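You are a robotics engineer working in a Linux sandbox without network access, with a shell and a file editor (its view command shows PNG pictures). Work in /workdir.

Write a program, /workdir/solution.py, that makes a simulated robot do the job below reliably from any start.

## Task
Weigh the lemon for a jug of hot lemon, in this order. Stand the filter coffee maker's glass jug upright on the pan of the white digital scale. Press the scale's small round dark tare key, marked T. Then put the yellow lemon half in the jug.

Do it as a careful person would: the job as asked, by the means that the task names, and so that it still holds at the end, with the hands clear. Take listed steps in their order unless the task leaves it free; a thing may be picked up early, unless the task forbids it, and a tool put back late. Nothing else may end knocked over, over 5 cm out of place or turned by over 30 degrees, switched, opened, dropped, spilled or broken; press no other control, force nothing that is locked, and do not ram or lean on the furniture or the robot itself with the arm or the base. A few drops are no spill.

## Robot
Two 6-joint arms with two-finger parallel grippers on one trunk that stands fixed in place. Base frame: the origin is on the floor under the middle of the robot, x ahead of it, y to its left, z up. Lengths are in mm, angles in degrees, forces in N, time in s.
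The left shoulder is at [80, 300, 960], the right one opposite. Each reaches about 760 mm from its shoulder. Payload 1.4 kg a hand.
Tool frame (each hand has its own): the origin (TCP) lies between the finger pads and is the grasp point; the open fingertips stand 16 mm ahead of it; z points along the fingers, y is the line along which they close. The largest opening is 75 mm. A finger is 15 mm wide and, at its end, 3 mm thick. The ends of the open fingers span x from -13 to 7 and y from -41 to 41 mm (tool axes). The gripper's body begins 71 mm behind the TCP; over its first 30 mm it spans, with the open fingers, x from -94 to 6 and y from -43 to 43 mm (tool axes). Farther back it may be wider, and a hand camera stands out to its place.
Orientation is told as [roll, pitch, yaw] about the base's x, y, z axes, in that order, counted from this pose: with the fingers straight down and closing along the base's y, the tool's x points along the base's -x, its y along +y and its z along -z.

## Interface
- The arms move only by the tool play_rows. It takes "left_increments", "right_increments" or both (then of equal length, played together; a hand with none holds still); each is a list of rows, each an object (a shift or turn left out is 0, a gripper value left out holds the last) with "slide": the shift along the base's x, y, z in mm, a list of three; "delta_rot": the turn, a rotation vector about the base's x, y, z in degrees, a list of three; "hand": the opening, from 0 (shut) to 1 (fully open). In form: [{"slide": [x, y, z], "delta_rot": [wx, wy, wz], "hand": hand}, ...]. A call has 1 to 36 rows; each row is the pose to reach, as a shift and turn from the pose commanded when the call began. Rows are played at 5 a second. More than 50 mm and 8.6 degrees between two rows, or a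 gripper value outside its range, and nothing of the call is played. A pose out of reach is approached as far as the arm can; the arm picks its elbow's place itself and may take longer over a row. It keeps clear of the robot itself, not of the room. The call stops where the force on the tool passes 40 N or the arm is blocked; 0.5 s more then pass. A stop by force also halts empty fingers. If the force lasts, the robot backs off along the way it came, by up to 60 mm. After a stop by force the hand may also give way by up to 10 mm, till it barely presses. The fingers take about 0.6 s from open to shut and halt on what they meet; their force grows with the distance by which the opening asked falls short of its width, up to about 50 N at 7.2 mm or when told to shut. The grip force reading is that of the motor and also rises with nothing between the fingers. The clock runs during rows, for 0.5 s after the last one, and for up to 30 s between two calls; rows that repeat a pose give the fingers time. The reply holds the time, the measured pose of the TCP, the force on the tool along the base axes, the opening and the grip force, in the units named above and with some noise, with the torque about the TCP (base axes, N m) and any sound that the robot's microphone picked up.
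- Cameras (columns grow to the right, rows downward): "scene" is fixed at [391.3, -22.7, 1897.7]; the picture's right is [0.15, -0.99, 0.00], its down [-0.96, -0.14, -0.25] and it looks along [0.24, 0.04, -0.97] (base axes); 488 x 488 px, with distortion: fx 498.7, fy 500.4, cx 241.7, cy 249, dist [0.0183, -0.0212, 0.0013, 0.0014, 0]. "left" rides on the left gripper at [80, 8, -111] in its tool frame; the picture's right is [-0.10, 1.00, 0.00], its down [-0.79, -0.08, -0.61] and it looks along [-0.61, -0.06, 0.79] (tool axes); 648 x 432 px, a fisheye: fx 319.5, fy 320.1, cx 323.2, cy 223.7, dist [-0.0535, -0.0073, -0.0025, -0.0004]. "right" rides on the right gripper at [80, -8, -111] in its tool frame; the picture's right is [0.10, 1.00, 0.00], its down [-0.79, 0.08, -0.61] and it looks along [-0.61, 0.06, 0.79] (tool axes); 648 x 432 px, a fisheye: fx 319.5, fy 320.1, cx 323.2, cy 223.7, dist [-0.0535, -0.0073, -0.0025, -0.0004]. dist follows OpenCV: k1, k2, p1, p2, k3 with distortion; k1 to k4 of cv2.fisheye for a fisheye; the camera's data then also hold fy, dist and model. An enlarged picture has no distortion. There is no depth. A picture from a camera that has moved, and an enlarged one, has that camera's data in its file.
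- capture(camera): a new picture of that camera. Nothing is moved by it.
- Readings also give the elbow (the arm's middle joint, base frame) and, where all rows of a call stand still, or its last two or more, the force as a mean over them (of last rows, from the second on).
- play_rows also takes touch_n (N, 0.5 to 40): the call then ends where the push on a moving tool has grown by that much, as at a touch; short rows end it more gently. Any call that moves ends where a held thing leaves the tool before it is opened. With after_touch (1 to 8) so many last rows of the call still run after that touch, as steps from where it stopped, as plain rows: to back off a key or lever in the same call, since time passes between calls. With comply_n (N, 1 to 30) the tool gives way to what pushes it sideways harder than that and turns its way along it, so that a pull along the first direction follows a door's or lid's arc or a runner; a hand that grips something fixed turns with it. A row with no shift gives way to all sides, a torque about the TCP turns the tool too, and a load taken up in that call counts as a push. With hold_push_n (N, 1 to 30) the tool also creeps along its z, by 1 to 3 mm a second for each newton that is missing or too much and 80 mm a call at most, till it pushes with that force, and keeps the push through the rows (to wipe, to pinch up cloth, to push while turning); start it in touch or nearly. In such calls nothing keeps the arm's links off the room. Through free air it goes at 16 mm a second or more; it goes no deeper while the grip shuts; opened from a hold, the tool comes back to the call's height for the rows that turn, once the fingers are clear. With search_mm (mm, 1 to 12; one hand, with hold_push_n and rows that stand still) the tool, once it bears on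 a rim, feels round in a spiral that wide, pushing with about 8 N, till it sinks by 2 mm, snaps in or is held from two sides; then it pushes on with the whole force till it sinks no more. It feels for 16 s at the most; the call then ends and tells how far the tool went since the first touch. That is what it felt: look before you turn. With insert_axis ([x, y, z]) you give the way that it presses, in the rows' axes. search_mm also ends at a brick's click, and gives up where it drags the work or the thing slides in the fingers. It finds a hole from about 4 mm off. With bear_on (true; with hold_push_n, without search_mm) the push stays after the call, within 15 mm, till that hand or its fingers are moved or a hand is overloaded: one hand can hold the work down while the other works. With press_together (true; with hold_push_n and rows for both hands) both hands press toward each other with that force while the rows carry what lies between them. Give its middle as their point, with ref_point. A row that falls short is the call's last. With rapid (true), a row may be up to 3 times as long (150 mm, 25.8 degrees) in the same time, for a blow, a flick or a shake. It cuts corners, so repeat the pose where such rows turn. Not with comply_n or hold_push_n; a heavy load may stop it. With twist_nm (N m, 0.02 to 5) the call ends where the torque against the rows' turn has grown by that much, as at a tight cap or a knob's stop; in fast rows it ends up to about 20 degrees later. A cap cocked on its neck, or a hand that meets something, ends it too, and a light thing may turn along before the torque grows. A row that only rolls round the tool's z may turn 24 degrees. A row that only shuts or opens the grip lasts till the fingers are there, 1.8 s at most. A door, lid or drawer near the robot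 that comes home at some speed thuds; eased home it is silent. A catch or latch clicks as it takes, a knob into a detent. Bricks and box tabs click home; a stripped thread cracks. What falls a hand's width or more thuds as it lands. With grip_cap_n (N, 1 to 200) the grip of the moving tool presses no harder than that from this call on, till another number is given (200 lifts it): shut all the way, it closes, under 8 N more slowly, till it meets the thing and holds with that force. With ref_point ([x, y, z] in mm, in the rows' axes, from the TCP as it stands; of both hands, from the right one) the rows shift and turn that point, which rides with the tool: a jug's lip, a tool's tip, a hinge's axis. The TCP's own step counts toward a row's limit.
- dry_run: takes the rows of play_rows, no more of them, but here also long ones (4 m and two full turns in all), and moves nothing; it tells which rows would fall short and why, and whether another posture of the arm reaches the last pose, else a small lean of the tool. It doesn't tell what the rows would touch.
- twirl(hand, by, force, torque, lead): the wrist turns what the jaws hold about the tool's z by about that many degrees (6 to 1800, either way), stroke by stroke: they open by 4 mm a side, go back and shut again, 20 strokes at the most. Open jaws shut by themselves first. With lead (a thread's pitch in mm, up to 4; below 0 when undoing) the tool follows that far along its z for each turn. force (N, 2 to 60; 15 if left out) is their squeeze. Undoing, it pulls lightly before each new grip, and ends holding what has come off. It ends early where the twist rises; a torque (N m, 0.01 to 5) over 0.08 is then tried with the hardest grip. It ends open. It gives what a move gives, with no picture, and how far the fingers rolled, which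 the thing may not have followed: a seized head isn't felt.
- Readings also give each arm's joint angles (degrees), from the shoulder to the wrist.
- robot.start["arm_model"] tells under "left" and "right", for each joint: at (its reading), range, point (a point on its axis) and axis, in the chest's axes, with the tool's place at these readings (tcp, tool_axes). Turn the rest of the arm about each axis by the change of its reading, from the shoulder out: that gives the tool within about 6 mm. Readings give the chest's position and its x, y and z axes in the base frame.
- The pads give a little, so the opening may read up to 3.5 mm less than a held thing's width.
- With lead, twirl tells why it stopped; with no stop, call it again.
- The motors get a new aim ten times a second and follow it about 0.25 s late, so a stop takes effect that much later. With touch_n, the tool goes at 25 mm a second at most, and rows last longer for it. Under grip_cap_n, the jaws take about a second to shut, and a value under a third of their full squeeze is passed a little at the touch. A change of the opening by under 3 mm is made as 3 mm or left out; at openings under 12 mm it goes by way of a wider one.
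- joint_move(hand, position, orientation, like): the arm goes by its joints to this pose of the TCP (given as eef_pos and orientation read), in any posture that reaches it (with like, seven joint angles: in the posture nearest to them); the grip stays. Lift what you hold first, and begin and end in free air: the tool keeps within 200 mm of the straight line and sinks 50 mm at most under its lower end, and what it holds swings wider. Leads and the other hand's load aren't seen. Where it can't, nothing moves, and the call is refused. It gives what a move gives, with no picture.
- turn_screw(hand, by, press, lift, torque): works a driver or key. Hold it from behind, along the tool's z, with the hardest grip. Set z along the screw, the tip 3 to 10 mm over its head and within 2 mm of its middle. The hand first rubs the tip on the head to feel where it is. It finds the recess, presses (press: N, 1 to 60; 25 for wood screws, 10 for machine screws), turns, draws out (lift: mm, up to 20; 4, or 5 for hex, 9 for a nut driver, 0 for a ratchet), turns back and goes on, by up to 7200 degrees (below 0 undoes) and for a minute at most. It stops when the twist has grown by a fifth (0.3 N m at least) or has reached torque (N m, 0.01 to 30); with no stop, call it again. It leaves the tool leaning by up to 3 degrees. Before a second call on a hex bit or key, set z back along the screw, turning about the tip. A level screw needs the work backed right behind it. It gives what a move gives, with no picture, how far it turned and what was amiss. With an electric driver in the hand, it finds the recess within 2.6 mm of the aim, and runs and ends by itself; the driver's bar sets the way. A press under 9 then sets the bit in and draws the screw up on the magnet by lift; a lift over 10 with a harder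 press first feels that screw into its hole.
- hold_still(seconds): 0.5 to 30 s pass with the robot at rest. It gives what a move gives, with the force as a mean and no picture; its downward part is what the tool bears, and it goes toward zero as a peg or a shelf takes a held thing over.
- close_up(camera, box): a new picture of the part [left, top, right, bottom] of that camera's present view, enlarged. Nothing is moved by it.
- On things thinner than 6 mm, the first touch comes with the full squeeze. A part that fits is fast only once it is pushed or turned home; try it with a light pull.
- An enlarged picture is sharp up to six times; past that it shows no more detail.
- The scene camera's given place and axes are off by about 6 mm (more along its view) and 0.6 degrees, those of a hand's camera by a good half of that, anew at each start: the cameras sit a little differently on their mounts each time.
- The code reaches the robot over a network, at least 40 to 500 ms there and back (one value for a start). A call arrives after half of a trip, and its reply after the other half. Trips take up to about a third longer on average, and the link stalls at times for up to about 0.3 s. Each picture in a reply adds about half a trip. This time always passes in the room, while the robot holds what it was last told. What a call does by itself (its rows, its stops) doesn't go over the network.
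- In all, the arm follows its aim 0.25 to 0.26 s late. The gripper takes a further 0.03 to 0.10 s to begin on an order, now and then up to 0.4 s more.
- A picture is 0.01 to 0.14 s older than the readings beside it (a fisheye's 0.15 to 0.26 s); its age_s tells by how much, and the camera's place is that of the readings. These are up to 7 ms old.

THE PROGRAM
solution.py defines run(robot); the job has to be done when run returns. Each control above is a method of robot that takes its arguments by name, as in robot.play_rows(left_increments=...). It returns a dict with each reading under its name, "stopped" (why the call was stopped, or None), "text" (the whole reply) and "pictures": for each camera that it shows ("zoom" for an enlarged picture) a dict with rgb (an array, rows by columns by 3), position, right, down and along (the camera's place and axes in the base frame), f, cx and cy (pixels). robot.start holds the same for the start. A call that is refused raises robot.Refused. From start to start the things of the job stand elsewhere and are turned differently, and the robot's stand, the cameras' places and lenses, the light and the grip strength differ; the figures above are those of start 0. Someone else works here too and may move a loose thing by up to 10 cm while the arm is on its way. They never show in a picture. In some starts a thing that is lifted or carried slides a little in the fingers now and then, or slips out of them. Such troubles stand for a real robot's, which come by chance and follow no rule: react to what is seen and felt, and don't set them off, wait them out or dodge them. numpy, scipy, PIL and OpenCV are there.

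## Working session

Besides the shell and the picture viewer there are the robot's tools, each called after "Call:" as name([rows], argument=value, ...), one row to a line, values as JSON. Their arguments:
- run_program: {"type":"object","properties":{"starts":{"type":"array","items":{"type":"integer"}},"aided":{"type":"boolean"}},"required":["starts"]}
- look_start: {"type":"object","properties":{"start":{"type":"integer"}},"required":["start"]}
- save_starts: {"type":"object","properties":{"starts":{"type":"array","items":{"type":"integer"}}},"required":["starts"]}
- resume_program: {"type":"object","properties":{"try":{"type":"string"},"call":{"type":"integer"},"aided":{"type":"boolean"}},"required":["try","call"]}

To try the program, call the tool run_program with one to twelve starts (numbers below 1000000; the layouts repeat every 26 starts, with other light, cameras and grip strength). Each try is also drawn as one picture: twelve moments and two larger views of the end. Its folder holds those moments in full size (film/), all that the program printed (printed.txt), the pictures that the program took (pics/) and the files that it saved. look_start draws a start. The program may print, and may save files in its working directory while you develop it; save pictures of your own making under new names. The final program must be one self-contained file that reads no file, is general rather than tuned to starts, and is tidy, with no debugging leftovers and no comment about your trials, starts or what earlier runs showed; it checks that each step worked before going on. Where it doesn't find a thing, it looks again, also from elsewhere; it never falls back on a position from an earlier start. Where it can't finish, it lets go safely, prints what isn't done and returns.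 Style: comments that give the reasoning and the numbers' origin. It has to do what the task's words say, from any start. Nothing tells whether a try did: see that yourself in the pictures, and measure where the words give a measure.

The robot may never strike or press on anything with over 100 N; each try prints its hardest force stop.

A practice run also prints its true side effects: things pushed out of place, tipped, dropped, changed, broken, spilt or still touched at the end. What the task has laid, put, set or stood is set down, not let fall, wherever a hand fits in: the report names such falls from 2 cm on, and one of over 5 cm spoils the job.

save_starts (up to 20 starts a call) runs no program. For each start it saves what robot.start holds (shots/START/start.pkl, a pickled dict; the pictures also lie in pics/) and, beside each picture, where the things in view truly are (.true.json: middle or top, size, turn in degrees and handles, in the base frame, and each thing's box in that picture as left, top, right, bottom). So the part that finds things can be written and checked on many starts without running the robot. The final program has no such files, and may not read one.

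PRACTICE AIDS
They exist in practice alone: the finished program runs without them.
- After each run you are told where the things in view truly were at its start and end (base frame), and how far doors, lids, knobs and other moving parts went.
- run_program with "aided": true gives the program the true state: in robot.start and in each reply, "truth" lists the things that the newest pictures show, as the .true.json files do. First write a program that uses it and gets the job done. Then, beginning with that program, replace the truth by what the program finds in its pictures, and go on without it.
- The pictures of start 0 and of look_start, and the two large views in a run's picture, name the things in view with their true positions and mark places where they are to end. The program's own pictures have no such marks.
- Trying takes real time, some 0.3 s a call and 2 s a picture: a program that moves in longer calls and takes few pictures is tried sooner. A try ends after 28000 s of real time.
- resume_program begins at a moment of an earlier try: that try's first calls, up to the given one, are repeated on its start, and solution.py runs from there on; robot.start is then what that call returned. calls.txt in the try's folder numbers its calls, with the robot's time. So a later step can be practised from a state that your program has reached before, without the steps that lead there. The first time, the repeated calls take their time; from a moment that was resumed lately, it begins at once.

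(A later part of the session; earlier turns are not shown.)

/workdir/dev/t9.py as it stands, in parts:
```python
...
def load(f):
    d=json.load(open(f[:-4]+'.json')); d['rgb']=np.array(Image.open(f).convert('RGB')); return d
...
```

Call:
run_program(starts=[10403,10409,10410,10413,10415,10416,10417,10418,10420,10422,10424,10425])

```text
start 10403: the program ran to its end; ended at 185 s after 107 calls; force stops 0; side effects: none; picture: runs/058_start10403/film.png
truly, at the start (base frame, mm): coffee jug middle [690.0, 251.0, 892.0], turned -168.0 degrees; kitchen scale pan top [628.0, -190.0, 808.0], turned -90.0 degrees; kitchen scale tare button middle [524.0, -245.0, 809.0], slid to -0.0 (shut 0.0, open 2.0); lemon half middle [710.0, -395.0, 803.0], turned 178.0 degrees; kitchen scale middle [610.0, -190.0, 799.0], turned -90.0 degrees; coffee maker switch middle [664.0, 336.0, 814.0], turned to 0.0 degrees (shut 0.0, open 50.0); corner cupboard second drawer middle [593.0, -250.0, 678.0], slid to 0.0 (shut 0.0, open 266.0); corner cupboard first drawer middle [593.0, 150.0, 678.0], slid to 0.0 (shut 0.0, open 266.0); coffee filter cone middle [714.0, 256.0, 1023.0], turned -148.0 degrees; filter coffee maker middle [739.0, 216.0, 944.0], turned -148.0 degrees
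truly, at the end (base frame, mm): coffee jug middle [615.0, -173.0, 872.0], turned 139.0 degrees; kitchen scale pan top [628.0, -190.0, 808.0], turned -90.0 degrees; kitchen scale tare button middle [524.0, -245.0, 809.0], slid to -0.0 (shut 0.0, open 2.0); lemon half middle [628.0, -190.0, 825.0], turned -162.0 degrees; coffee maker switch middle [664.0, 336.0, 814.0], turned to 0.0 degrees (shut 0.0, open 50.0); coffee filter cone middle [714.0, 256.0, 1023.0], turned -148.0 degrees; kitchen scale middle [610.0, -190.0, 799.0], turned -90.0 degrees; filter coffee maker middle [739.0, 216.0, 944.0], turned -148.0 degrees; corner cupboard first drawer middle [593.0, 150.0, 678.0], slid to 0.0 (shut 0.0, open 266.0); corner cupboard second drawer middle [593.0, -250.0, 678.0], slid to 0.0 (shut 0.0, open 266.0); mug middle [733.0, 247.0, 1228.0], turned -170.0 degrees; mug middle [733.0, 132.0, 1228.0], turned -170.0 degrees
truly, parts that move: kitchen scale tare button slides from 0 (shut) to 2 (open) mm: -0 at the start, -0 to 2 on the way, -0 at the end; coffee maker switch turns from 0 (shut) to 50 (open) degrees: 0 at the start, 0 to 0 on the way, 0 at the end; corner cupboard second drawer slides from 0 (shut) to 266 (open) mm: 0 at the start, 0 to 0 on the way, 0 at the end; corner cupboard first drawer slides from 0 (shut) to 266 (open) mm: 0 at the start, 0 to 0 on the way, 0 at the end
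Done: the jug stands on the tared scale, with the lemon in it.

start 10409: the program ran to its end; ended at 235 s after 148 calls; force stops 0; side effects: none; picture: runs/058_start10409/film.png
truly, at the start (base frame, mm): coffee jug middle [740.0, 251.0, 892.0], turned -168.0 degrees; kitchen scale pan top [678.0, -169.0, 808.0], turned -90.0 degrees; kitchen scale tare button middle [574.0, -224.0, 809.0], slid to -0.0 (shut 0.0, open 2.0); lemon half middle [672.0, -377.0, 803.0], turned -52.0 degrees; kitchen scale middle [660.0, -169.0, 799.0], turned -90.0 degrees; coffee maker switch middle [714.0, 336.0, 814.0], turned to 0.0 degrees (shut 0.0, open 50.0); corner cupboard second drawer middle [643.0, -250.0, 678.0], slid to 0.0 (shut 0.0, open 266.0); corner cupboard first drawer middle [643.0, 150.0, 678.0], slid to 0.0 (shut 0.0, open 266.0); coffee filter cone middle [764.0, 256.0, 1023.0], turned -148.0 degrees; filter coffee maker middle [789.0, 216.0, 944.0], turned -148.0 degrees
truly, at the end (base frame, mm): coffee jug middle [656.0, -155.0, 872.0], turned 146.0 degrees; kitchen scale pan top [678.0, -169.0, 808.0], turned -90.0 degrees; kitchen scale tare button middle [574.0, -224.0, 809.0], slid to -0.0 (shut 0.0, open 2.0); lemon half middle [672.0, -171.0, 825.0], turned -35.0 degrees; coffee maker switch middle [714.0, 336.0, 814.0], turned to 0.0 degrees (shut 0.0, open 50.0); coffee filter cone middle [764.0, 256.0, 1023.0], turned -148.0 degrees; corner cupboard first drawer middle [643.0, 150.0, 678.0], slid to 0.0 (shut 0.0, open 266.0); kitchen scale middle [660.0, -169.0, 799.0], turned -90.0 degrees; filter coffee maker middle [789.0, 216.0, 944.0], turned -148.0 degrees; corner cupboard second drawer middle [643.0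, -250.0, 678.0], slid to 0.0 (shut 0.0, open 266.0); mug middle [783.0, 247.0, 1228.0], turned -170.0 degrees; mug middle [783.0, 132.0, 1228.0], turned -170.0 degrees
truly, parts that move: kitchen scale tare button slides from 0 (shut) to 2 (open) mm: -0 at the start, -0 to 2 on the way, -0 at the end; coffee maker switch turns from 0 (shut) to 50 (open) degrees: 0 at the start, 0 to 0 on the way, 0 at the end; corner cupboard second drawer slides from 0 (shut) to 266 (open) mm: 0 at the start, 0 to 0 on the way, 0 at the end; corner cupboard first drawer slides from 0 (shut) to 266 (open) mm: 0 at the start, 0 to 0 on the way, 0 at the end
Setback in putting the lemon in the jug: the lemon has been moved
Done: the jug stands on the tared scale, with the lemon in it.

start 10410: the program ran to its end; ended at 199 s after 124 calls; force stops 0; side effects: none; picture: runs/058_start10410/film.png
truly, at the start (base frame, mm): coffee jug middle [740.0, 251.0, 892.0], turned -168.0 degrees; kitchen scale pan top [678.0, -156.0, 808.0], turned -90.0 degrees; kitchen scale tare button middle [574.0, -211.0, 809.0], slid to -0.0 (shut 0.0, open 2.0); lemon half middle [694.0, -329.0, 803.0], turned -130.0 degrees; kitchen scale middle [660.0, -156.0, 799.0], turned -90.0 degrees; corner cupboard second drawer middle [643.0, -250.0, 678.0], slid to 0.0 (shut 0.0, open 266.0); coffee maker switch middle [714.0, 336.0, 814.0], turned to 0.0 degrees (shut 0.0, open 50.0); corner cupboard first drawer middle [643.0, 150.0, 678.0], slid to 0.0 (shut 0.0, open 266.0); coffee filter cone middle [764.0, 256.0, 1023.0], turned -148.0 degrees; filter coffee maker middle [789.0, 216.0, 944.0], turned -148.0 degrees
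truly, at the end (base frame, mm): coffee jug middle [664.0, -143.0, 872.0], turned 143.0 degrees; kitchen scale pan top [678.0, -156.0, 808.0], turned -90.0 degrees; kitchen scale tare button middle [574.0, -211.0, 809.0], slid to -0.0 (shut 0.0, open 2.0); lemon half middle [681.0, -157.0, 825.0], turned -113.0 degrees; coffee maker switch middle [714.0, 336.0, 814.0], turned to 0.0 degrees (shut 0.0, open 50.0); coffee filter cone middle [764.0, 256.0, 1023.0], turned -148.0 degrees; kitchen scale middle [660.0, -156.0, 799.0], turned -90.0 degrees; corner cupboard first drawer middle [643.0, 150.0, 678.0], slid to 0.0 (shut 0.0, open 266.0); filter coffee maker middle [789.0, 216.0, 944.0], turned -148.0 degrees; corner cupboard second drawer middle [643.0, -250.0, 678.0], slid to 0.0 (shut 0.0, open 266.0); mug middle [783.0, 247.0, 1228.0], turned -170.0 degrees; mug middle [783.0, 132.0, 1228.0], turned -170.0 degrees
truly, parts that move: kitchen scale tare button slides from 0 (shut) to 2 (open) mm: -0 at the start, -0 to 2 on the way, -0 at the end; corner cupboard second drawer slides from 0 (shut) to 266 (open) mm: 0 at the start, 0 to 0 on the way, 0 at the end; coffee maker switch turns from 0 (shut) to 50 (open) degrees: 0 at the start, 0 to 0 on the way, 0 at the end; corner cupboard first drawer slides from 0 (shut) to 266 (open) mm: 0 at the start, 0 to 0 on the way, 0 at the end
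Setback in putting the lemon in the jug: the lemon has been moved
Done: the jug stands on the tared scale, with the lemon in it.

start 10413: the program ran to its end; ended at 185 s after 105 calls; force stops 0; side effects: none; picture: runs/058_start10413/film.png
truly, at the start (base frame, mm): coffee jug middle [740.0, 251.0, 892.0], turned -168.0 degrees; kitchen scale pan top [678.0, -129.0, 808.0], turned -90.0 degrees; kitchen scale tare button middle [574.0, -184.0, 809.0], slid to -0.0 (shut 0.0, open 2.0); lemon half middle [643.0, -416.0, 803.0], turned -110.0 degrees; kitchen scale middle [660.0, -129.0, 799.0], turned -90.0 degrees; corner cupboard second drawer middle [643.0, -250.0, 678.0], slid to 0.0 (shut 0.0, open 266.0); coffee maker switch middle [714.0, 336.0, 814.0], turned to 0.0 degrees (shut 0.0, open 50.0); corner cupboard first drawer middle [643.0, 150.0, 678.0], slid to 0.0 (shut 0.0, open 266.0); coffee filter cone middle [764.0, 256.0, 1023.0], turned -148.0 degrees; filter coffee maker middle [789.0, 216.0, 944.0], turned -148.0 degrees
truly, at the end (base frame, mm): coffee jug middle [658.0, -115.0, 872.0], turned 146.0 degrees; kitchen scale pan top [678.0, -129.0, 808.0], turned -90.0 degrees; kitchen scale tare button middle [574.0, -184.0, 809.0], slid to -0.0 (shut 0.0, open 2.0); lemon half middle [674.0, -129.0, 825.0], turned -72.0 degrees; coffee filter cone middle [764.0, 256.0, 1023.0], turned -148.0 degrees; coffee maker switch middle [714.0, 336.0, 814.0], turned to 0.0 degrees (shut 0.0, open 50.0); kitchen scale middle [660.0, -129.0, 799.0], turned -90.0 degrees; corner cupboard first drawer middle [643.0, 150.0, 678.0], slid to 0.0 (shut 0.0, open 266.0); filter coffee maker middle [789.0, 216.0, 944.0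], turned -148.0 degrees; corner cupboard second drawer middle [643.0, -250.0, 678.0], slid to 0.0 (shut 0.0, open 266.0); mug middle [783.0, 247.0, 1228.0], turned -170.0 degrees; mug middle [783.0, 132.0, 1228.0], turned -170.0 degrees
truly, parts that move: kitchen scale tare button slides from 0 (shut) to 2 (open) mm: -0 at the start, -0 to 2 on the way, -0 at the end; corner cupboard second drawer slides from 0 (shut) to 266 (open) mm: 0 at the start, 0 to 0 on the way, 0 at the end; coffee maker switch turns from 0 (shut) to 50 (open) degrees: 0 at the start, 0 to 0 on the way, 0 at the end; corner cupboard first drawer slides from 0 (shut) to 266 (open) mm: 0 at the start, 0 to 0 on the way, 0 at the end
Done: the jug stands on the tared scale, with the lemon in it.

start 10415: the program ran to its end; ended at 194 s after 101 calls; force stops 0; side effects: none; picture: runs/058_start10415/film.png
truly, at the start (base frame, mm): coffee jug middle [790.0, 251.0, 892.0], turned -168.0 degrees; kitchen scale pan top [694.0, -100.0, 808.0], turned -90.0 degrees; kitchen scale tare button middle [590.0, -155.0, 809.0], slid to -0.0 (shut 0.0, open 2.0); lemon half middle [648.0, -387.0, 803.0], turned -91.0 degrees; kitchen scale middle [676.0, -100.0, 799.0], turned -90.0 degrees; corner cupboard second drawer middle [693.0, -250.0, 678.0], slid to 0.0 (shut 0.0, open 266.0); coffee maker switch middle [764.0, 336.0, 814.0], turned to 0.0 degrees (shut 0.0, open 50.0); corner cupboard first drawer middle [693.0, 150.0, 678.0], slid to 0.0 (shut 0.0, open 266.0); coffee filter cone middle [814.0, 256.0, 1023.0], turned -148.0 degrees
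truly, at the end (base frame, mm): coffee jug middle [671.0, -83.0, 872.0], turned 146.0 degrees; kitchen scale pan top [694.0, -100.0, 808.0], turned -90.0 degrees; kitchen scale tare button middle [590.0, -155.0, 809.0], slid to -0.0 (shut 0.0, open 2.0); lemon half middle [708.0, -93.0, 825.0], turned -67.0 degrees; coffee filter cone middle [814.0, 256.0, 1023.0], turned -148.0 degrees; coffee maker switch middle [764.0, 336.0, 814.0], turned to 0.0 degrees (shut 0.0, open 50.0); kitchen scale middle [676.0, -100.0, 799.0], turned -90.0 degrees; corner cupboard first drawer middle [693.0, 150.0, 678.0], slid to 0.0 (shut 0.0, open 266.0); filter coffee maker middle [839.0, 216.0, 944.0], turned -148.0 degrees; corner cupboard second drawer middle [693.0, -250.0, 678.0], slid to 0.0 (shut 0.0, open 266.0)
truly, parts that move: kitchen scale tare button slides from 0 (shut) to 2 (open) mm: -0 at the start, -0 to 2 on the way, -0 at the end; corner cupboard second drawer slides from 0 (shut) to 266 (open) mm: 0 at the start, 0 to 0 on the way, 0 at the end; coffee maker switch turns from 0 (shut) to 50 (open) degrees: 0 at the start, 0 to 0 on the way, 0 at the end; corner cupboard first drawer slides from 0 (shut) to 266 (open) mm: 0 at the start, 0 to 0 on the way, 0 at the end
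Setback in putting the lemon in the jug: stopped in row 5 (right hand): the held thing left the tool; the commanded pose is now the measured one
Done: the jug stands on the tared scale, with the lemon in it.

start 10416: the program ran to its end; ended at 210 s after 136 calls; force stops 0; side effects: none; picture: runs/058_start10416/film.png
truly, at the start (base frame, mm): coffee jug middle [740.0, 251.0, 892.0], turned -168.0 degrees; kitchen scale pan top [678.0, -252.0, 808.0], turned -90.0 degrees; kitchen scale tare button middle [574.0, -307.0, 809.0], slid to -0.0 (shut 0.0, open 2.0); lemon half middle [548.0, -414.0, 803.0], turned 74.0 degrees; kitchen scale middle [660.0, -252.0, 799.0], turned -90.0 degrees; corner cupboard second drawer middle [643.0, -250.0, 678.0], slid to 0.0 (shut 0.0, open 266.0); coffee maker switch middle [714.0, 336.0, 814.0], turned to 0.0 degrees (shut 0.0, open 50.0); corner cupboard first drawer middle [643.0, 150.0, 678.0], slid to 0.0 (shut 0.0, open 266.0); coffee filter cone middle [764.0, 256.0, 1023.0], turned -148.0 degrees; filter coffee maker middle [789.0, 216.0, 944.0], turned -148.0 degrees
truly, at the end (base frame, mm): coffee jug middle [662.0, -239.0, 872.0], turned 152.0 degrees; kitchen scale pan top [678.0, -252.0, 808.0], turned -90.0 degrees; kitchen scale tare button middle [574.0, -307.0, 809.0], slid to -0.0 (shut 0.0, open 2.0); lemon half middle [683.0, -249.0, 825.0], turned 99.0 degrees; coffee maker switch middle [714.0, 336.0, 814.0], turned to 0.0 degrees (shut 0.0, open 50.0); coffee filter cone middle [764.0, 256.0, 1023.0], turned -148.0 degrees; kitchen scale middle [660.0, -252.0, 799.0], turned -90.0 degrees; corner cupboard first drawer middle [643.0, 150.0, 678.0], slid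 to 0.0 (shut 0.0, open 266.0); filter coffee maker middle [789.0, 216.0, 944.0], turned -148.0 degrees; corner cupboard second drawer middle [643.0, -250.0, 678.0], slid to 0.0 (shut 0.0, open 266.0); mug middle [783.0, 247.0, 1228.0], turned -170.0 degrees; mug middle [783.0, 132.0, 1228.0], turned -170.0 degrees
truly, parts that move: kitchen scale tare button slides from 0 (shut) to 2 (open) mm: -0 at the start, -0 to 2 on the way, -0 at the end; corner cupboard second drawer slides from 0 (shut) to 266 (open) mm: 0 at the start, 0 to 0 on the way, 0 at the end; coffee maker switch turns from 0 (shut) to 50 (open) degrees: 0 at the start, 0 to 0 on the way, 0 at the end; corner cupboard first drawer slides from 0 (shut) to 266 (open) mm: 0 at the start, 0 to 0 on the way, 0 at the end
Done: the jug stands on the tared scale, with the lemon in it.

start 10417: the program ran to its end; ended at 402 s after 260 calls; force stops 0; side effects: none; picture: runs/058_start10417/film.png
truly, at the start (base frame, mm): coffee jug middle [740.0, 201.0, 892.0], turned -168.0 degrees; kitchen scale pan top [678.0, -235.0, 808.0], turned -90.0 degrees; kitchen scale tare button middle [574.0, -290.0, 809.0], slid to -0.0 (shut 0.0, open 2.0); lemon half middle [661.0, -430.0, 803.0], turned -59.0 degrees; kitchen scale middle [660.0, -235.0, 799.0], turned -90.0 degrees; corner cupboard second drawer middle [643.0, -300.0, 678.0], slid to 0.0 (shut 0.0, open 266.0); coffee maker switch middle [714.0, 286.0, 814.0], turned to 0.0 degrees (shut 0.0, open 50.0); corner cupboard first drawer middle [643.0, 100.0, 678.0], slid to 0.0 (shut 0.0, open 266.0); coffee filter cone middle [764.0, 206.0, 1023.0], turned -148.0 degrees; filter coffee maker middle [789.0, 166.0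, 944.0], turned -148.0 degrees
truly, at the end (base frame, mm): coffee jug middle [666.0, -221.0, 872.0], turned 155.0 degrees; kitchen scale pan top [678.0, -235.0, 808.0], turned -90.0 degrees; kitchen scale tare button middle [574.0, -290.0, 809.0], slid to -0.0 (shut 0.0, open 2.0); lemon half middle [687.0, -231.0, 825.0], turned -24.0 degrees; coffee maker switch middle [714.0, 286.0, 814.0], turned to 0.0 degrees (shut 0.0, open 50.0); kitchen scale middle [660.0, -235.0, 799.0], turned -90.0 degrees; coffee filter cone middle [764.0, 206.0, 1023.0], turned -148.0 degrees; corner cupboard second drawer middle [643.0, -300.0, 678.0], slid to 0.0 (shut 0.0, open 266.0); filter coffee maker middle [789.0, 166.0, 944.0], turned -148.0 degrees; corner cupboard first drawer middle [643.0, 100.0, 678.0], slid to 0.0 (shut 0.0, open 266.0); mug middle [783.0, 197.0, 1228.0], turned -170.0 degrees
truly, parts that move: kitchen scale tare button slides from 0 (shut) to 2 (open) mm: -0 at the start, -0 to 2 on the way, -0 at the end; corner cupboard second drawer slides from 0 (shut) to 266 (open) mm: 0 at the start, 0 to 0 on the way, 0 at the end; coffee maker switch turns from 0 (shut) to 50 (open) degrees: 0 at the start, 0 to 0 on the way, 0 at the end; corner cupboard first drawer slides from 0 (shut) to 266 (open) mm: 0 at the start, 0 to 0 on the way, 0 at the end
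Setback in standing the jug on the scale: the jug has left the hand
Setback in putting the lemon in the jug: stopped in row 6 (right hand): the held thing left the tool; the commanded pose is now the measured one
Setback in putting the lemon in the jug: stopped in row 5 (right hand): the held thing left the tool; the commanded pose is now the measured one
Setback in putting the lemon in the jug: stopped in row 6 (right hand): the held thing left the tool; the commanded pose is now the measured one
Done: the jug stands on the tared scale, with the lemon in it.

start 10418: the program ran to its end; ended at 214 s after 135 calls; force stops 0; side effects: none; picture: runs/058_start10418/film.png
truly, at the start (base frame, mm): coffee jug middle [740.0, 201.0, 892.0], turned -168.0 degrees; kitchen scale pan top [678.0, -312.0, 808.0], turned -90.0 degrees; kitchen scale tare button middle [574.0, -367.0, 809.0], slid to -0.0 (shut 0.0, open 2.0); lemon half middle [700.0, -477.0, 803.0], turned 17.0 degrees; kitchen scale middle [660.0, -312.0, 799.0], turned -90.0 degrees; corner cupboard second drawer middle [643.0, -300.0, 678.0], slid to 0.0 (shut 0.0, open 266.0); coffee maker switch middle [714.0, 286.0, 814.0], turned to 0.0 degrees (shut 0.0, open 50.0); corner cupboard first drawer middle [643.0, 100.0, 678.0], slid to 0.0 (shut 0.0, open 266.0); coffee filter cone middle [764.0, 206.0, 1023.0], turned -148.0 degrees; filter coffee maker middle [789.0, 166.0, 944.0], turned -148.0 degrees
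truly, at the end (base frame, mm): coffee jug middle [665.0, -299.0, 872.0], turned 151.0 degrees; kitchen scale pan top [678.0, -312.0, 808.0], turned -90.0 degrees; kitchen scale tare button middle [574.0, -367.0, 809.0], slid to -0.0 (shut 0.0, open 2.0); lemon half middle [678.0, -312.0, 825.0], turned 48.0 degrees; coffee maker switch middle [714.0, 286.0, 814.0], turned to 0.0 degrees (shut 0.0, open 50.0); coffee filter cone middle [764.0, 206.0, 1023.0], turned -148.0 degrees; kitchen scale middle [660.0, -312.0, 799.0], turned -90.0 degrees; filter coffee maker middle [789.0, 166.0, 944.0], turned -148.0 degrees; corner cupboard first drawer middle [643.0, 100.0, 678.0], slid to 0.0 (shut 0.0, open 266.0); corner cupboard second drawer middle [643.0, -300.0, 678.0], slid to 0.0 (shut 0.0, open 266.0); mug middle [783.0, 197.0, 1228.0], turned -170.0 degrees
truly, parts that move: kitchen scale tare button slides from 0 (shut) to 2 (open) mm: -0 at the start, -0 to 2 on the way, -0 at the end; corner cupboard second drawer slides from 0 (shut) to 266 (open) mm: 0 at the start, 0 to 0 on the way, 0 at the end; coffee maker switch turns from 0 (shut) to 50 (open) degrees: 0 at the start, 0 to 0 on the way, 0 at the end; corner cupboard first drawer slides from 0 (shut) to 266 (open) mm: 0 at the start, 0 to 0 on the way, 0 at the end
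Done: the jug stands on the tared scale, with the lemon in it.

start 10420: the program ran to its end; ended at 259 s after 136 calls; force stops 0; side effects: none; picture: runs/058_start10420/film.png
truly, at the start (base frame, mm): coffee jug middle [740.0, 201.0, 892.0], turned -168.0 degrees; kitchen scale pan top [678.0, -302.0, 808.0], turned -90.0 degrees; kitchen scale tare button middle [574.0, -357.0, 809.0], slid to -0.0 (shut 0.0, open 2.0); lemon half middle [560.0, -447.0, 803.0], turned -170.0 degrees; kitchen scale middle [660.0, -302.0, 799.0], turned -90.0 degrees; corner cupboard second drawer middle [643.0, -300.0, 678.0], slid to 0.0 (shut 0.0, open 266.0); coffee maker switch middle [714.0, 286.0, 814.0], turned to 0.0 degrees (shut 0.0, open 50.0); corner cupboard first drawer middle [643.0, 100.0, 678.0], slid to 0.0 (shut 0.0, open 266.0); coffee filter cone middle [764.0, 206.0, 1023.0], turned -148.0 degrees; filter coffee maker middle [789.0, 166.0, 944.0], turned -148.0 degrees
truly, at the end (base frame, mm): coffee jug middle [655.0, -288.0, 872.0], turned 152.0 degrees; kitchen scale pan top [678.0, -302.0, 808.0], turned -90.0 degrees; kitchen scale tare button middle [574.0, -357.0, 809.0], slid to -0.0 (shut 0.0, open 2.0); lemon half middle [676.0, -302.0, 825.0], turned -138.0 degrees; coffee maker switch middle [714.0, 286.0, 814.0], turned to 0.0 degrees (shut 0.0, open 50.0); kitchen scale middle [660.0, -302.0, 799.0], turned -90.0 degrees; coffee filter cone middle [764.0, 206.0, 1023.0], turned -148.0 degrees; filter coffee maker middle [789.0, 166.0, 944.0], turned -148.0 degrees; corner cupboard first drawer middle [643.0, 100.0, 678.0], slid to 0.0 (shut 0.0, open 266.0); corner cupboard second drawer middle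 [643.0, -300.0, 678.0], slid to 0.0 (shut 0.0, open 266.0); mug middle [783.0, 197.0, 1228.0], turned -170.0 degrees
truly, parts that move: kitchen scale tare button slides from 0 (shut) to 2 (open) mm: -0 at the start, -0 to 2 on the way, -0 at the end; corner cupboard second drawer slides from 0 (shut) to 266 (open) mm: 0 at the start, 0 to 0 on the way, 0 at the end; coffee maker switch turns from 0 (shut) to 50 (open) degrees: 0 at the start, 0 to 0 on the way, 0 at the end; corner cupboard first drawer slides from 0 (shut) to 266 (open) mm: 0 at the start, 0 to 0 on the way, 0 at the end
Done: the jug stands on the tared scale, with the lemon in it.

start 10422: the program ran to its end; ended at 374 s after 245 calls; force stops 0; side effects: none; picture: runs/058_start10422/film.png
truly, at the start (base frame, mm): coffee jug middle [790.0, 251.0, 892.0], turned -168.0 degrees; kitchen scale pan top [728.0, -173.0, 808.0], turned -90.0 degrees; kitchen scale tare button middle [624.0, -228.0, 809.0], slid to -0.0 (shut 0.0, open 2.0); lemon half middle [707.0, -328.0, 803.0], turned -87.0 degrees; kitchen scale middle [710.0, -173.0, 799.0], turned -90.0 degrees; corner cupboard second drawer middle [693.0, -250.0, 678.0], slid to 0.0 (shut 0.0, open 266.0); coffee maker switch middle [764.0, 336.0, 814.0], turned to 0.0 degrees (shut 0.0, open 50.0); corner cupboard first drawer middle [693.0, 150.0, 678.0], slid to 0.0 (shut 0.0, open 266.0); coffee filter cone middle [814.0, 256.0, 1023.0], turned -148.0 degrees
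truly, at the end (base frame, mm): coffee jug middle [704.0, -158.0, 872.0], turned 154.0 degrees; kitchen scale pan top [728.0, -173.0, 808.0], turned -90.0 degrees; kitchen scale tare button middle [624.0, -228.0, 809.0], slid to -0.0 (shut 0.0, open 2.0); lemon half middle [723.0, -168.0, 825.0], turned -29.0 degrees; coffee filter cone middle [814.0, 256.0, 1023.0], turned -148.0 degrees; coffee maker switch middle [764.0, 336.0, 814.0], turned to 0.0 degrees (shut 0.0, open 50.0); kitchen scale middle [710.0, -173.0, 799.0], turned -90.0 degrees; corner cupboard first drawer middle [693.0, 150.0, 678.0], slid to 0.0 (shut 0.0, open 266.0); corner cupboard second drawer middle [693.0, -250.0, 678.0], slid to 0.0 (shut 0.0, open 266.0); filter coffee maker middle [839.0, 216.0, 944.0], turned -148.0 degrees
truly, parts that move: kitchen scale tare button slides from 0 (shut) to 2 (open) mm: -0 at the start, -0 to 2 on the way, -0 at the end; corner cupboard second drawer slides from 0 (shut) to 266 (open) mm: 0 at the start, 0 to 0 on the way, 0 at the end; coffee maker switch turns from 0 (shut) to 50 (open) degrees: 0 at the start, 0 to 0 on the way, 0 at the end; corner cupboard first drawer slides from 0 (shut) to 266 (open) mm: 0 at the start, 0 to 0 on the way, 0 at the end
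Setback in putting the lemon in the jug: the lemon has been moved
Setback in putting the lemon in the jug: the lemon has been moved
Setback in putting the lemon in the jug: the lemon has been moved
Setback in putting the lemon in the jug: the lemon has been moved
Setback in putting the lemon in the jug: the lemon has been moved
Done: the jug stands on the tared scale, with the lemon in it.

start 10424: the program ran to its end; ended at 180 s after 122 calls; force stops 0; side effects: none; picture: runs/058_start10424/film.png
truly, at the start (base frame, mm): coffee jug middle [740.0, 251.0, 892.0], turned -168.0 degrees; kitchen scale pan top [635.0, -100.0, 808.0], turned -90.0 degrees; kitchen scale tare button middle [531.0, -155.0, 809.0], slid to -0.0 (shut 0.0, open 2.0); lemon half middle [551.0, -233.0, 803.0], turned 108.0 degrees; kitchen scale middle [617.0, -100.0, 799.0], turned -90.0 degrees; corner cupboard second drawer middle [643.0, -250.0, 678.0], slid to 0.0 (shut 0.0, open 266.0); coffee maker switch middle [714.0, 336.0, 814.0], turned to 0.0 degrees (shut 0.0, open 50.0); corner cupboard first drawer middle [643.0, 150.0, 678.0], slid to 0.0 (shut 0.0, open 266.0); coffee filter cone middle [764.0, 256.0, 1023.0], turned -148.0 degrees; filter coffee maker middle [789.0, 216.0, 944.0], turned -148.0 degrees
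truly, at the end (base frame, mm): coffee jug middle [621.0, -87.0, 872.0], turned 144.0 degrees; kitchen scale pan top [635.0, -100.0, 808.0], turned -90.0 degrees; kitchen scale tare button middle [531.0, -155.0, 809.0], slid to -0.0 (shut 0.0, open 2.0); lemon half middle [640.0, -102.0, 825.0], turned 131.0 degrees; coffee filter cone middle [764.0, 256.0, 1023.0], turned -148.0 degrees; coffee maker switch middle [714.0, 336.0, 814.0], turned to 0.0 degrees (shut 0.0, open 50.0); kitchen scale middle [617.0, -100.0, 799.0], turned -90.0 degrees; corner cupboard first drawer middle [643.0, 150.0, 678.0], slid to 0.0 (shut 0.0, open 266.0); filter coffee maker middle [789.0, 216.0, 944.0], turned -148.0 degrees; corner cupboard second drawer middle [643.0, -250.0, 678.0], slid to 0.0 (shut 0.0, open 266.0); mug middle [783.0, 247.0, 1228.0], turned -170.0 degrees; mug middle [783.0, 132.0, 1228.0], turned -170.0 degrees
truly, parts that move: kitchen scale tare button slides from 0 (shut) to 2 (open) mm: -0 at the start, -0 to 2 on the way, -0 at the end; corner cupboard second drawer slides from 0 (shut) to 266 (open) mm: 0 at the start, 0 to 0 on the way, 0 at the end; coffee maker switch turns from 0 (shut) to 50 (open) degrees: 0 at the start, 0 to 0 on the way, 0 at the end; corner cupboard first drawer slides from 0 (shut) to 266 (open) mm: 0 at the start, 0 to 0 on the way, 0 at the end
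Setback in putting the lemon in the jug: the lemon has been moved
Done: the jug stands on the tared scale, with the lemon in it.

start 10425: the program ran to its end; ended at 277 s after 134 calls; force stops 0; side effects: none; picture: runs/058_start10425/film.png
truly, at the start (base frame, mm): coffee jug middle [790.0, 201.0, 892.0], turned -168.0 degrees; kitchen scale pan top [728.0, -241.0, 808.0], turned -90.0 degrees; kitchen scale tare button middle [624.0, -296.0, 809.0], slid to -0.0 (shut 0.0, open 2.0); lemon half middle [700.0, -385.0, 803.0], turned -12.0 degrees; kitchen scale middle [710.0, -241.0, 799.0], turned -90.0 degrees; corner cupboard second drawer middle [693.0, -300.0, 678.0], slid to 0.0 (shut 0.0, open 266.0); coffee maker switch middle [764.0, 286.0, 814.0], turned to 0.0 degrees (shut 0.0, open 50.0); corner cupboard first drawer middle [693.0, 100.0, 678.0], slid to 0.0 (shut 0.0, open 266.0); coffee filter cone middle [814.0, 206.0, 1023.0], turned -148.0 degrees
truly, at the end (base frame, mm): coffee jug middle [705.0, -227.0, 872.0], turned 151.0 degrees; kitchen scale pan top [728.0, -241.0, 808.0], turned -90.0 degrees; kitchen scale tare button middle [624.0, -296.0, 809.0], slid to -0.0 (shut 0.0, open 2.0); lemon half middle [722.0, -240.0, 825.0], turned 11.0 degrees; coffee maker switch middle [764.0, 286.0, 814.0], turned to 0.0 degrees (shut 0.0, open 50.0); coffee filter cone middle [814.0, 206.0, 1023.0], turned -148.0 degrees; kitchen scale middle [710.0, -241.0, 799.0], turned -90.0 degrees; corner cupboard first drawer middle [693.0, 100.0, 678.0], slid to 0.0 (shut 0.0, open 266.0); filter coffee maker middle [839.0, 166.0, 944.0], turned -148.0 degrees; corner cupboard second drawer middle [693.0, -300.0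, 678.0], slid to 0.0 (shut 0.0, open 266.0)
truly, parts that move: kitchen scale tare button slides from 0 (shut) to 2 (open) mm: -0 at the start, -0 to 2 on the way, -0 at the end; corner cupboard second drawer slides from 0 (shut) to 266 (open) mm: 0 at the start, 0 to 0 on the way, 0 at the end; coffee maker switch turns from 0 (shut) to 50 (open) degrees: 0 at the start, 0 to 0 on the way, 0 at the end; corner cupboard first drawer slides from 0 (shut) to 266 (open) mm: 0 at the start, 0 to 0 on the way, 0 at the end
Done: the jug stands on the tared scale, with the lemon in it.
```

```bash
cd /workdir; cmp solution.py dev/solution_run058.py && echo same
awk '/joint_move/{printf "%s ",$1}' runs/058_start10422/calls.txt; echo; python3 - <<'X'
import glob,json,numpy as np
for f in sorted(glob.glob('/workdir/runs/058_start10422/pics/*_right.json')):
    j=json.load(open(f)); p=j['position']
    if p[0]>330 and p[1]<-200 and int(f[-14:-11])>130: print(f[-14:-11],[round(x) for x in p],round(np.degrees(np.arctan2(j['along'][1],j['along'][0]))),end='; ')
X
```

```text
same
1 4 98 102 120 137 154 171 188 205 237 
132 [481, -242, 942] 11; 135 [488, -246, 887] 11; 137 [488, -249, 871] 11; 140 [490, -251, 908] 11; 157 [505, -320, 903] 0; 160 [548, -326, 873] -1; 175 [415, -300, 902] 3; 177 [547, -433, 882] 62; 193 [418, -302, 904] 2; 195 [547, -432, 882] 63; 211 [416, -300, 903] 3; 229 [421, -298, 904] 2; 231 [508, -395, 896] 42; 247 [415, -301, 903] 3; 249 [498, -202, 896] -37; 251 [518, -206, 861] -38; 259 [590, -217, 972] 21; 261 [584, -214, 959] 20; 
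```

```bash
cd /workdir; cmp solution.py dev/solution_run058.py && echo same; wc -l solution.py; ls runs | tail -15
```

```text
same
1459 solution.py
055_start7822
056_start7815
057_start7820
058_start10403
058_start10409
058_start10410
058_start10413
058_start10415
058_start10416
058_start10417
058_start10418
058_start10420
058_start10422
058_start10424
058_start10425
```

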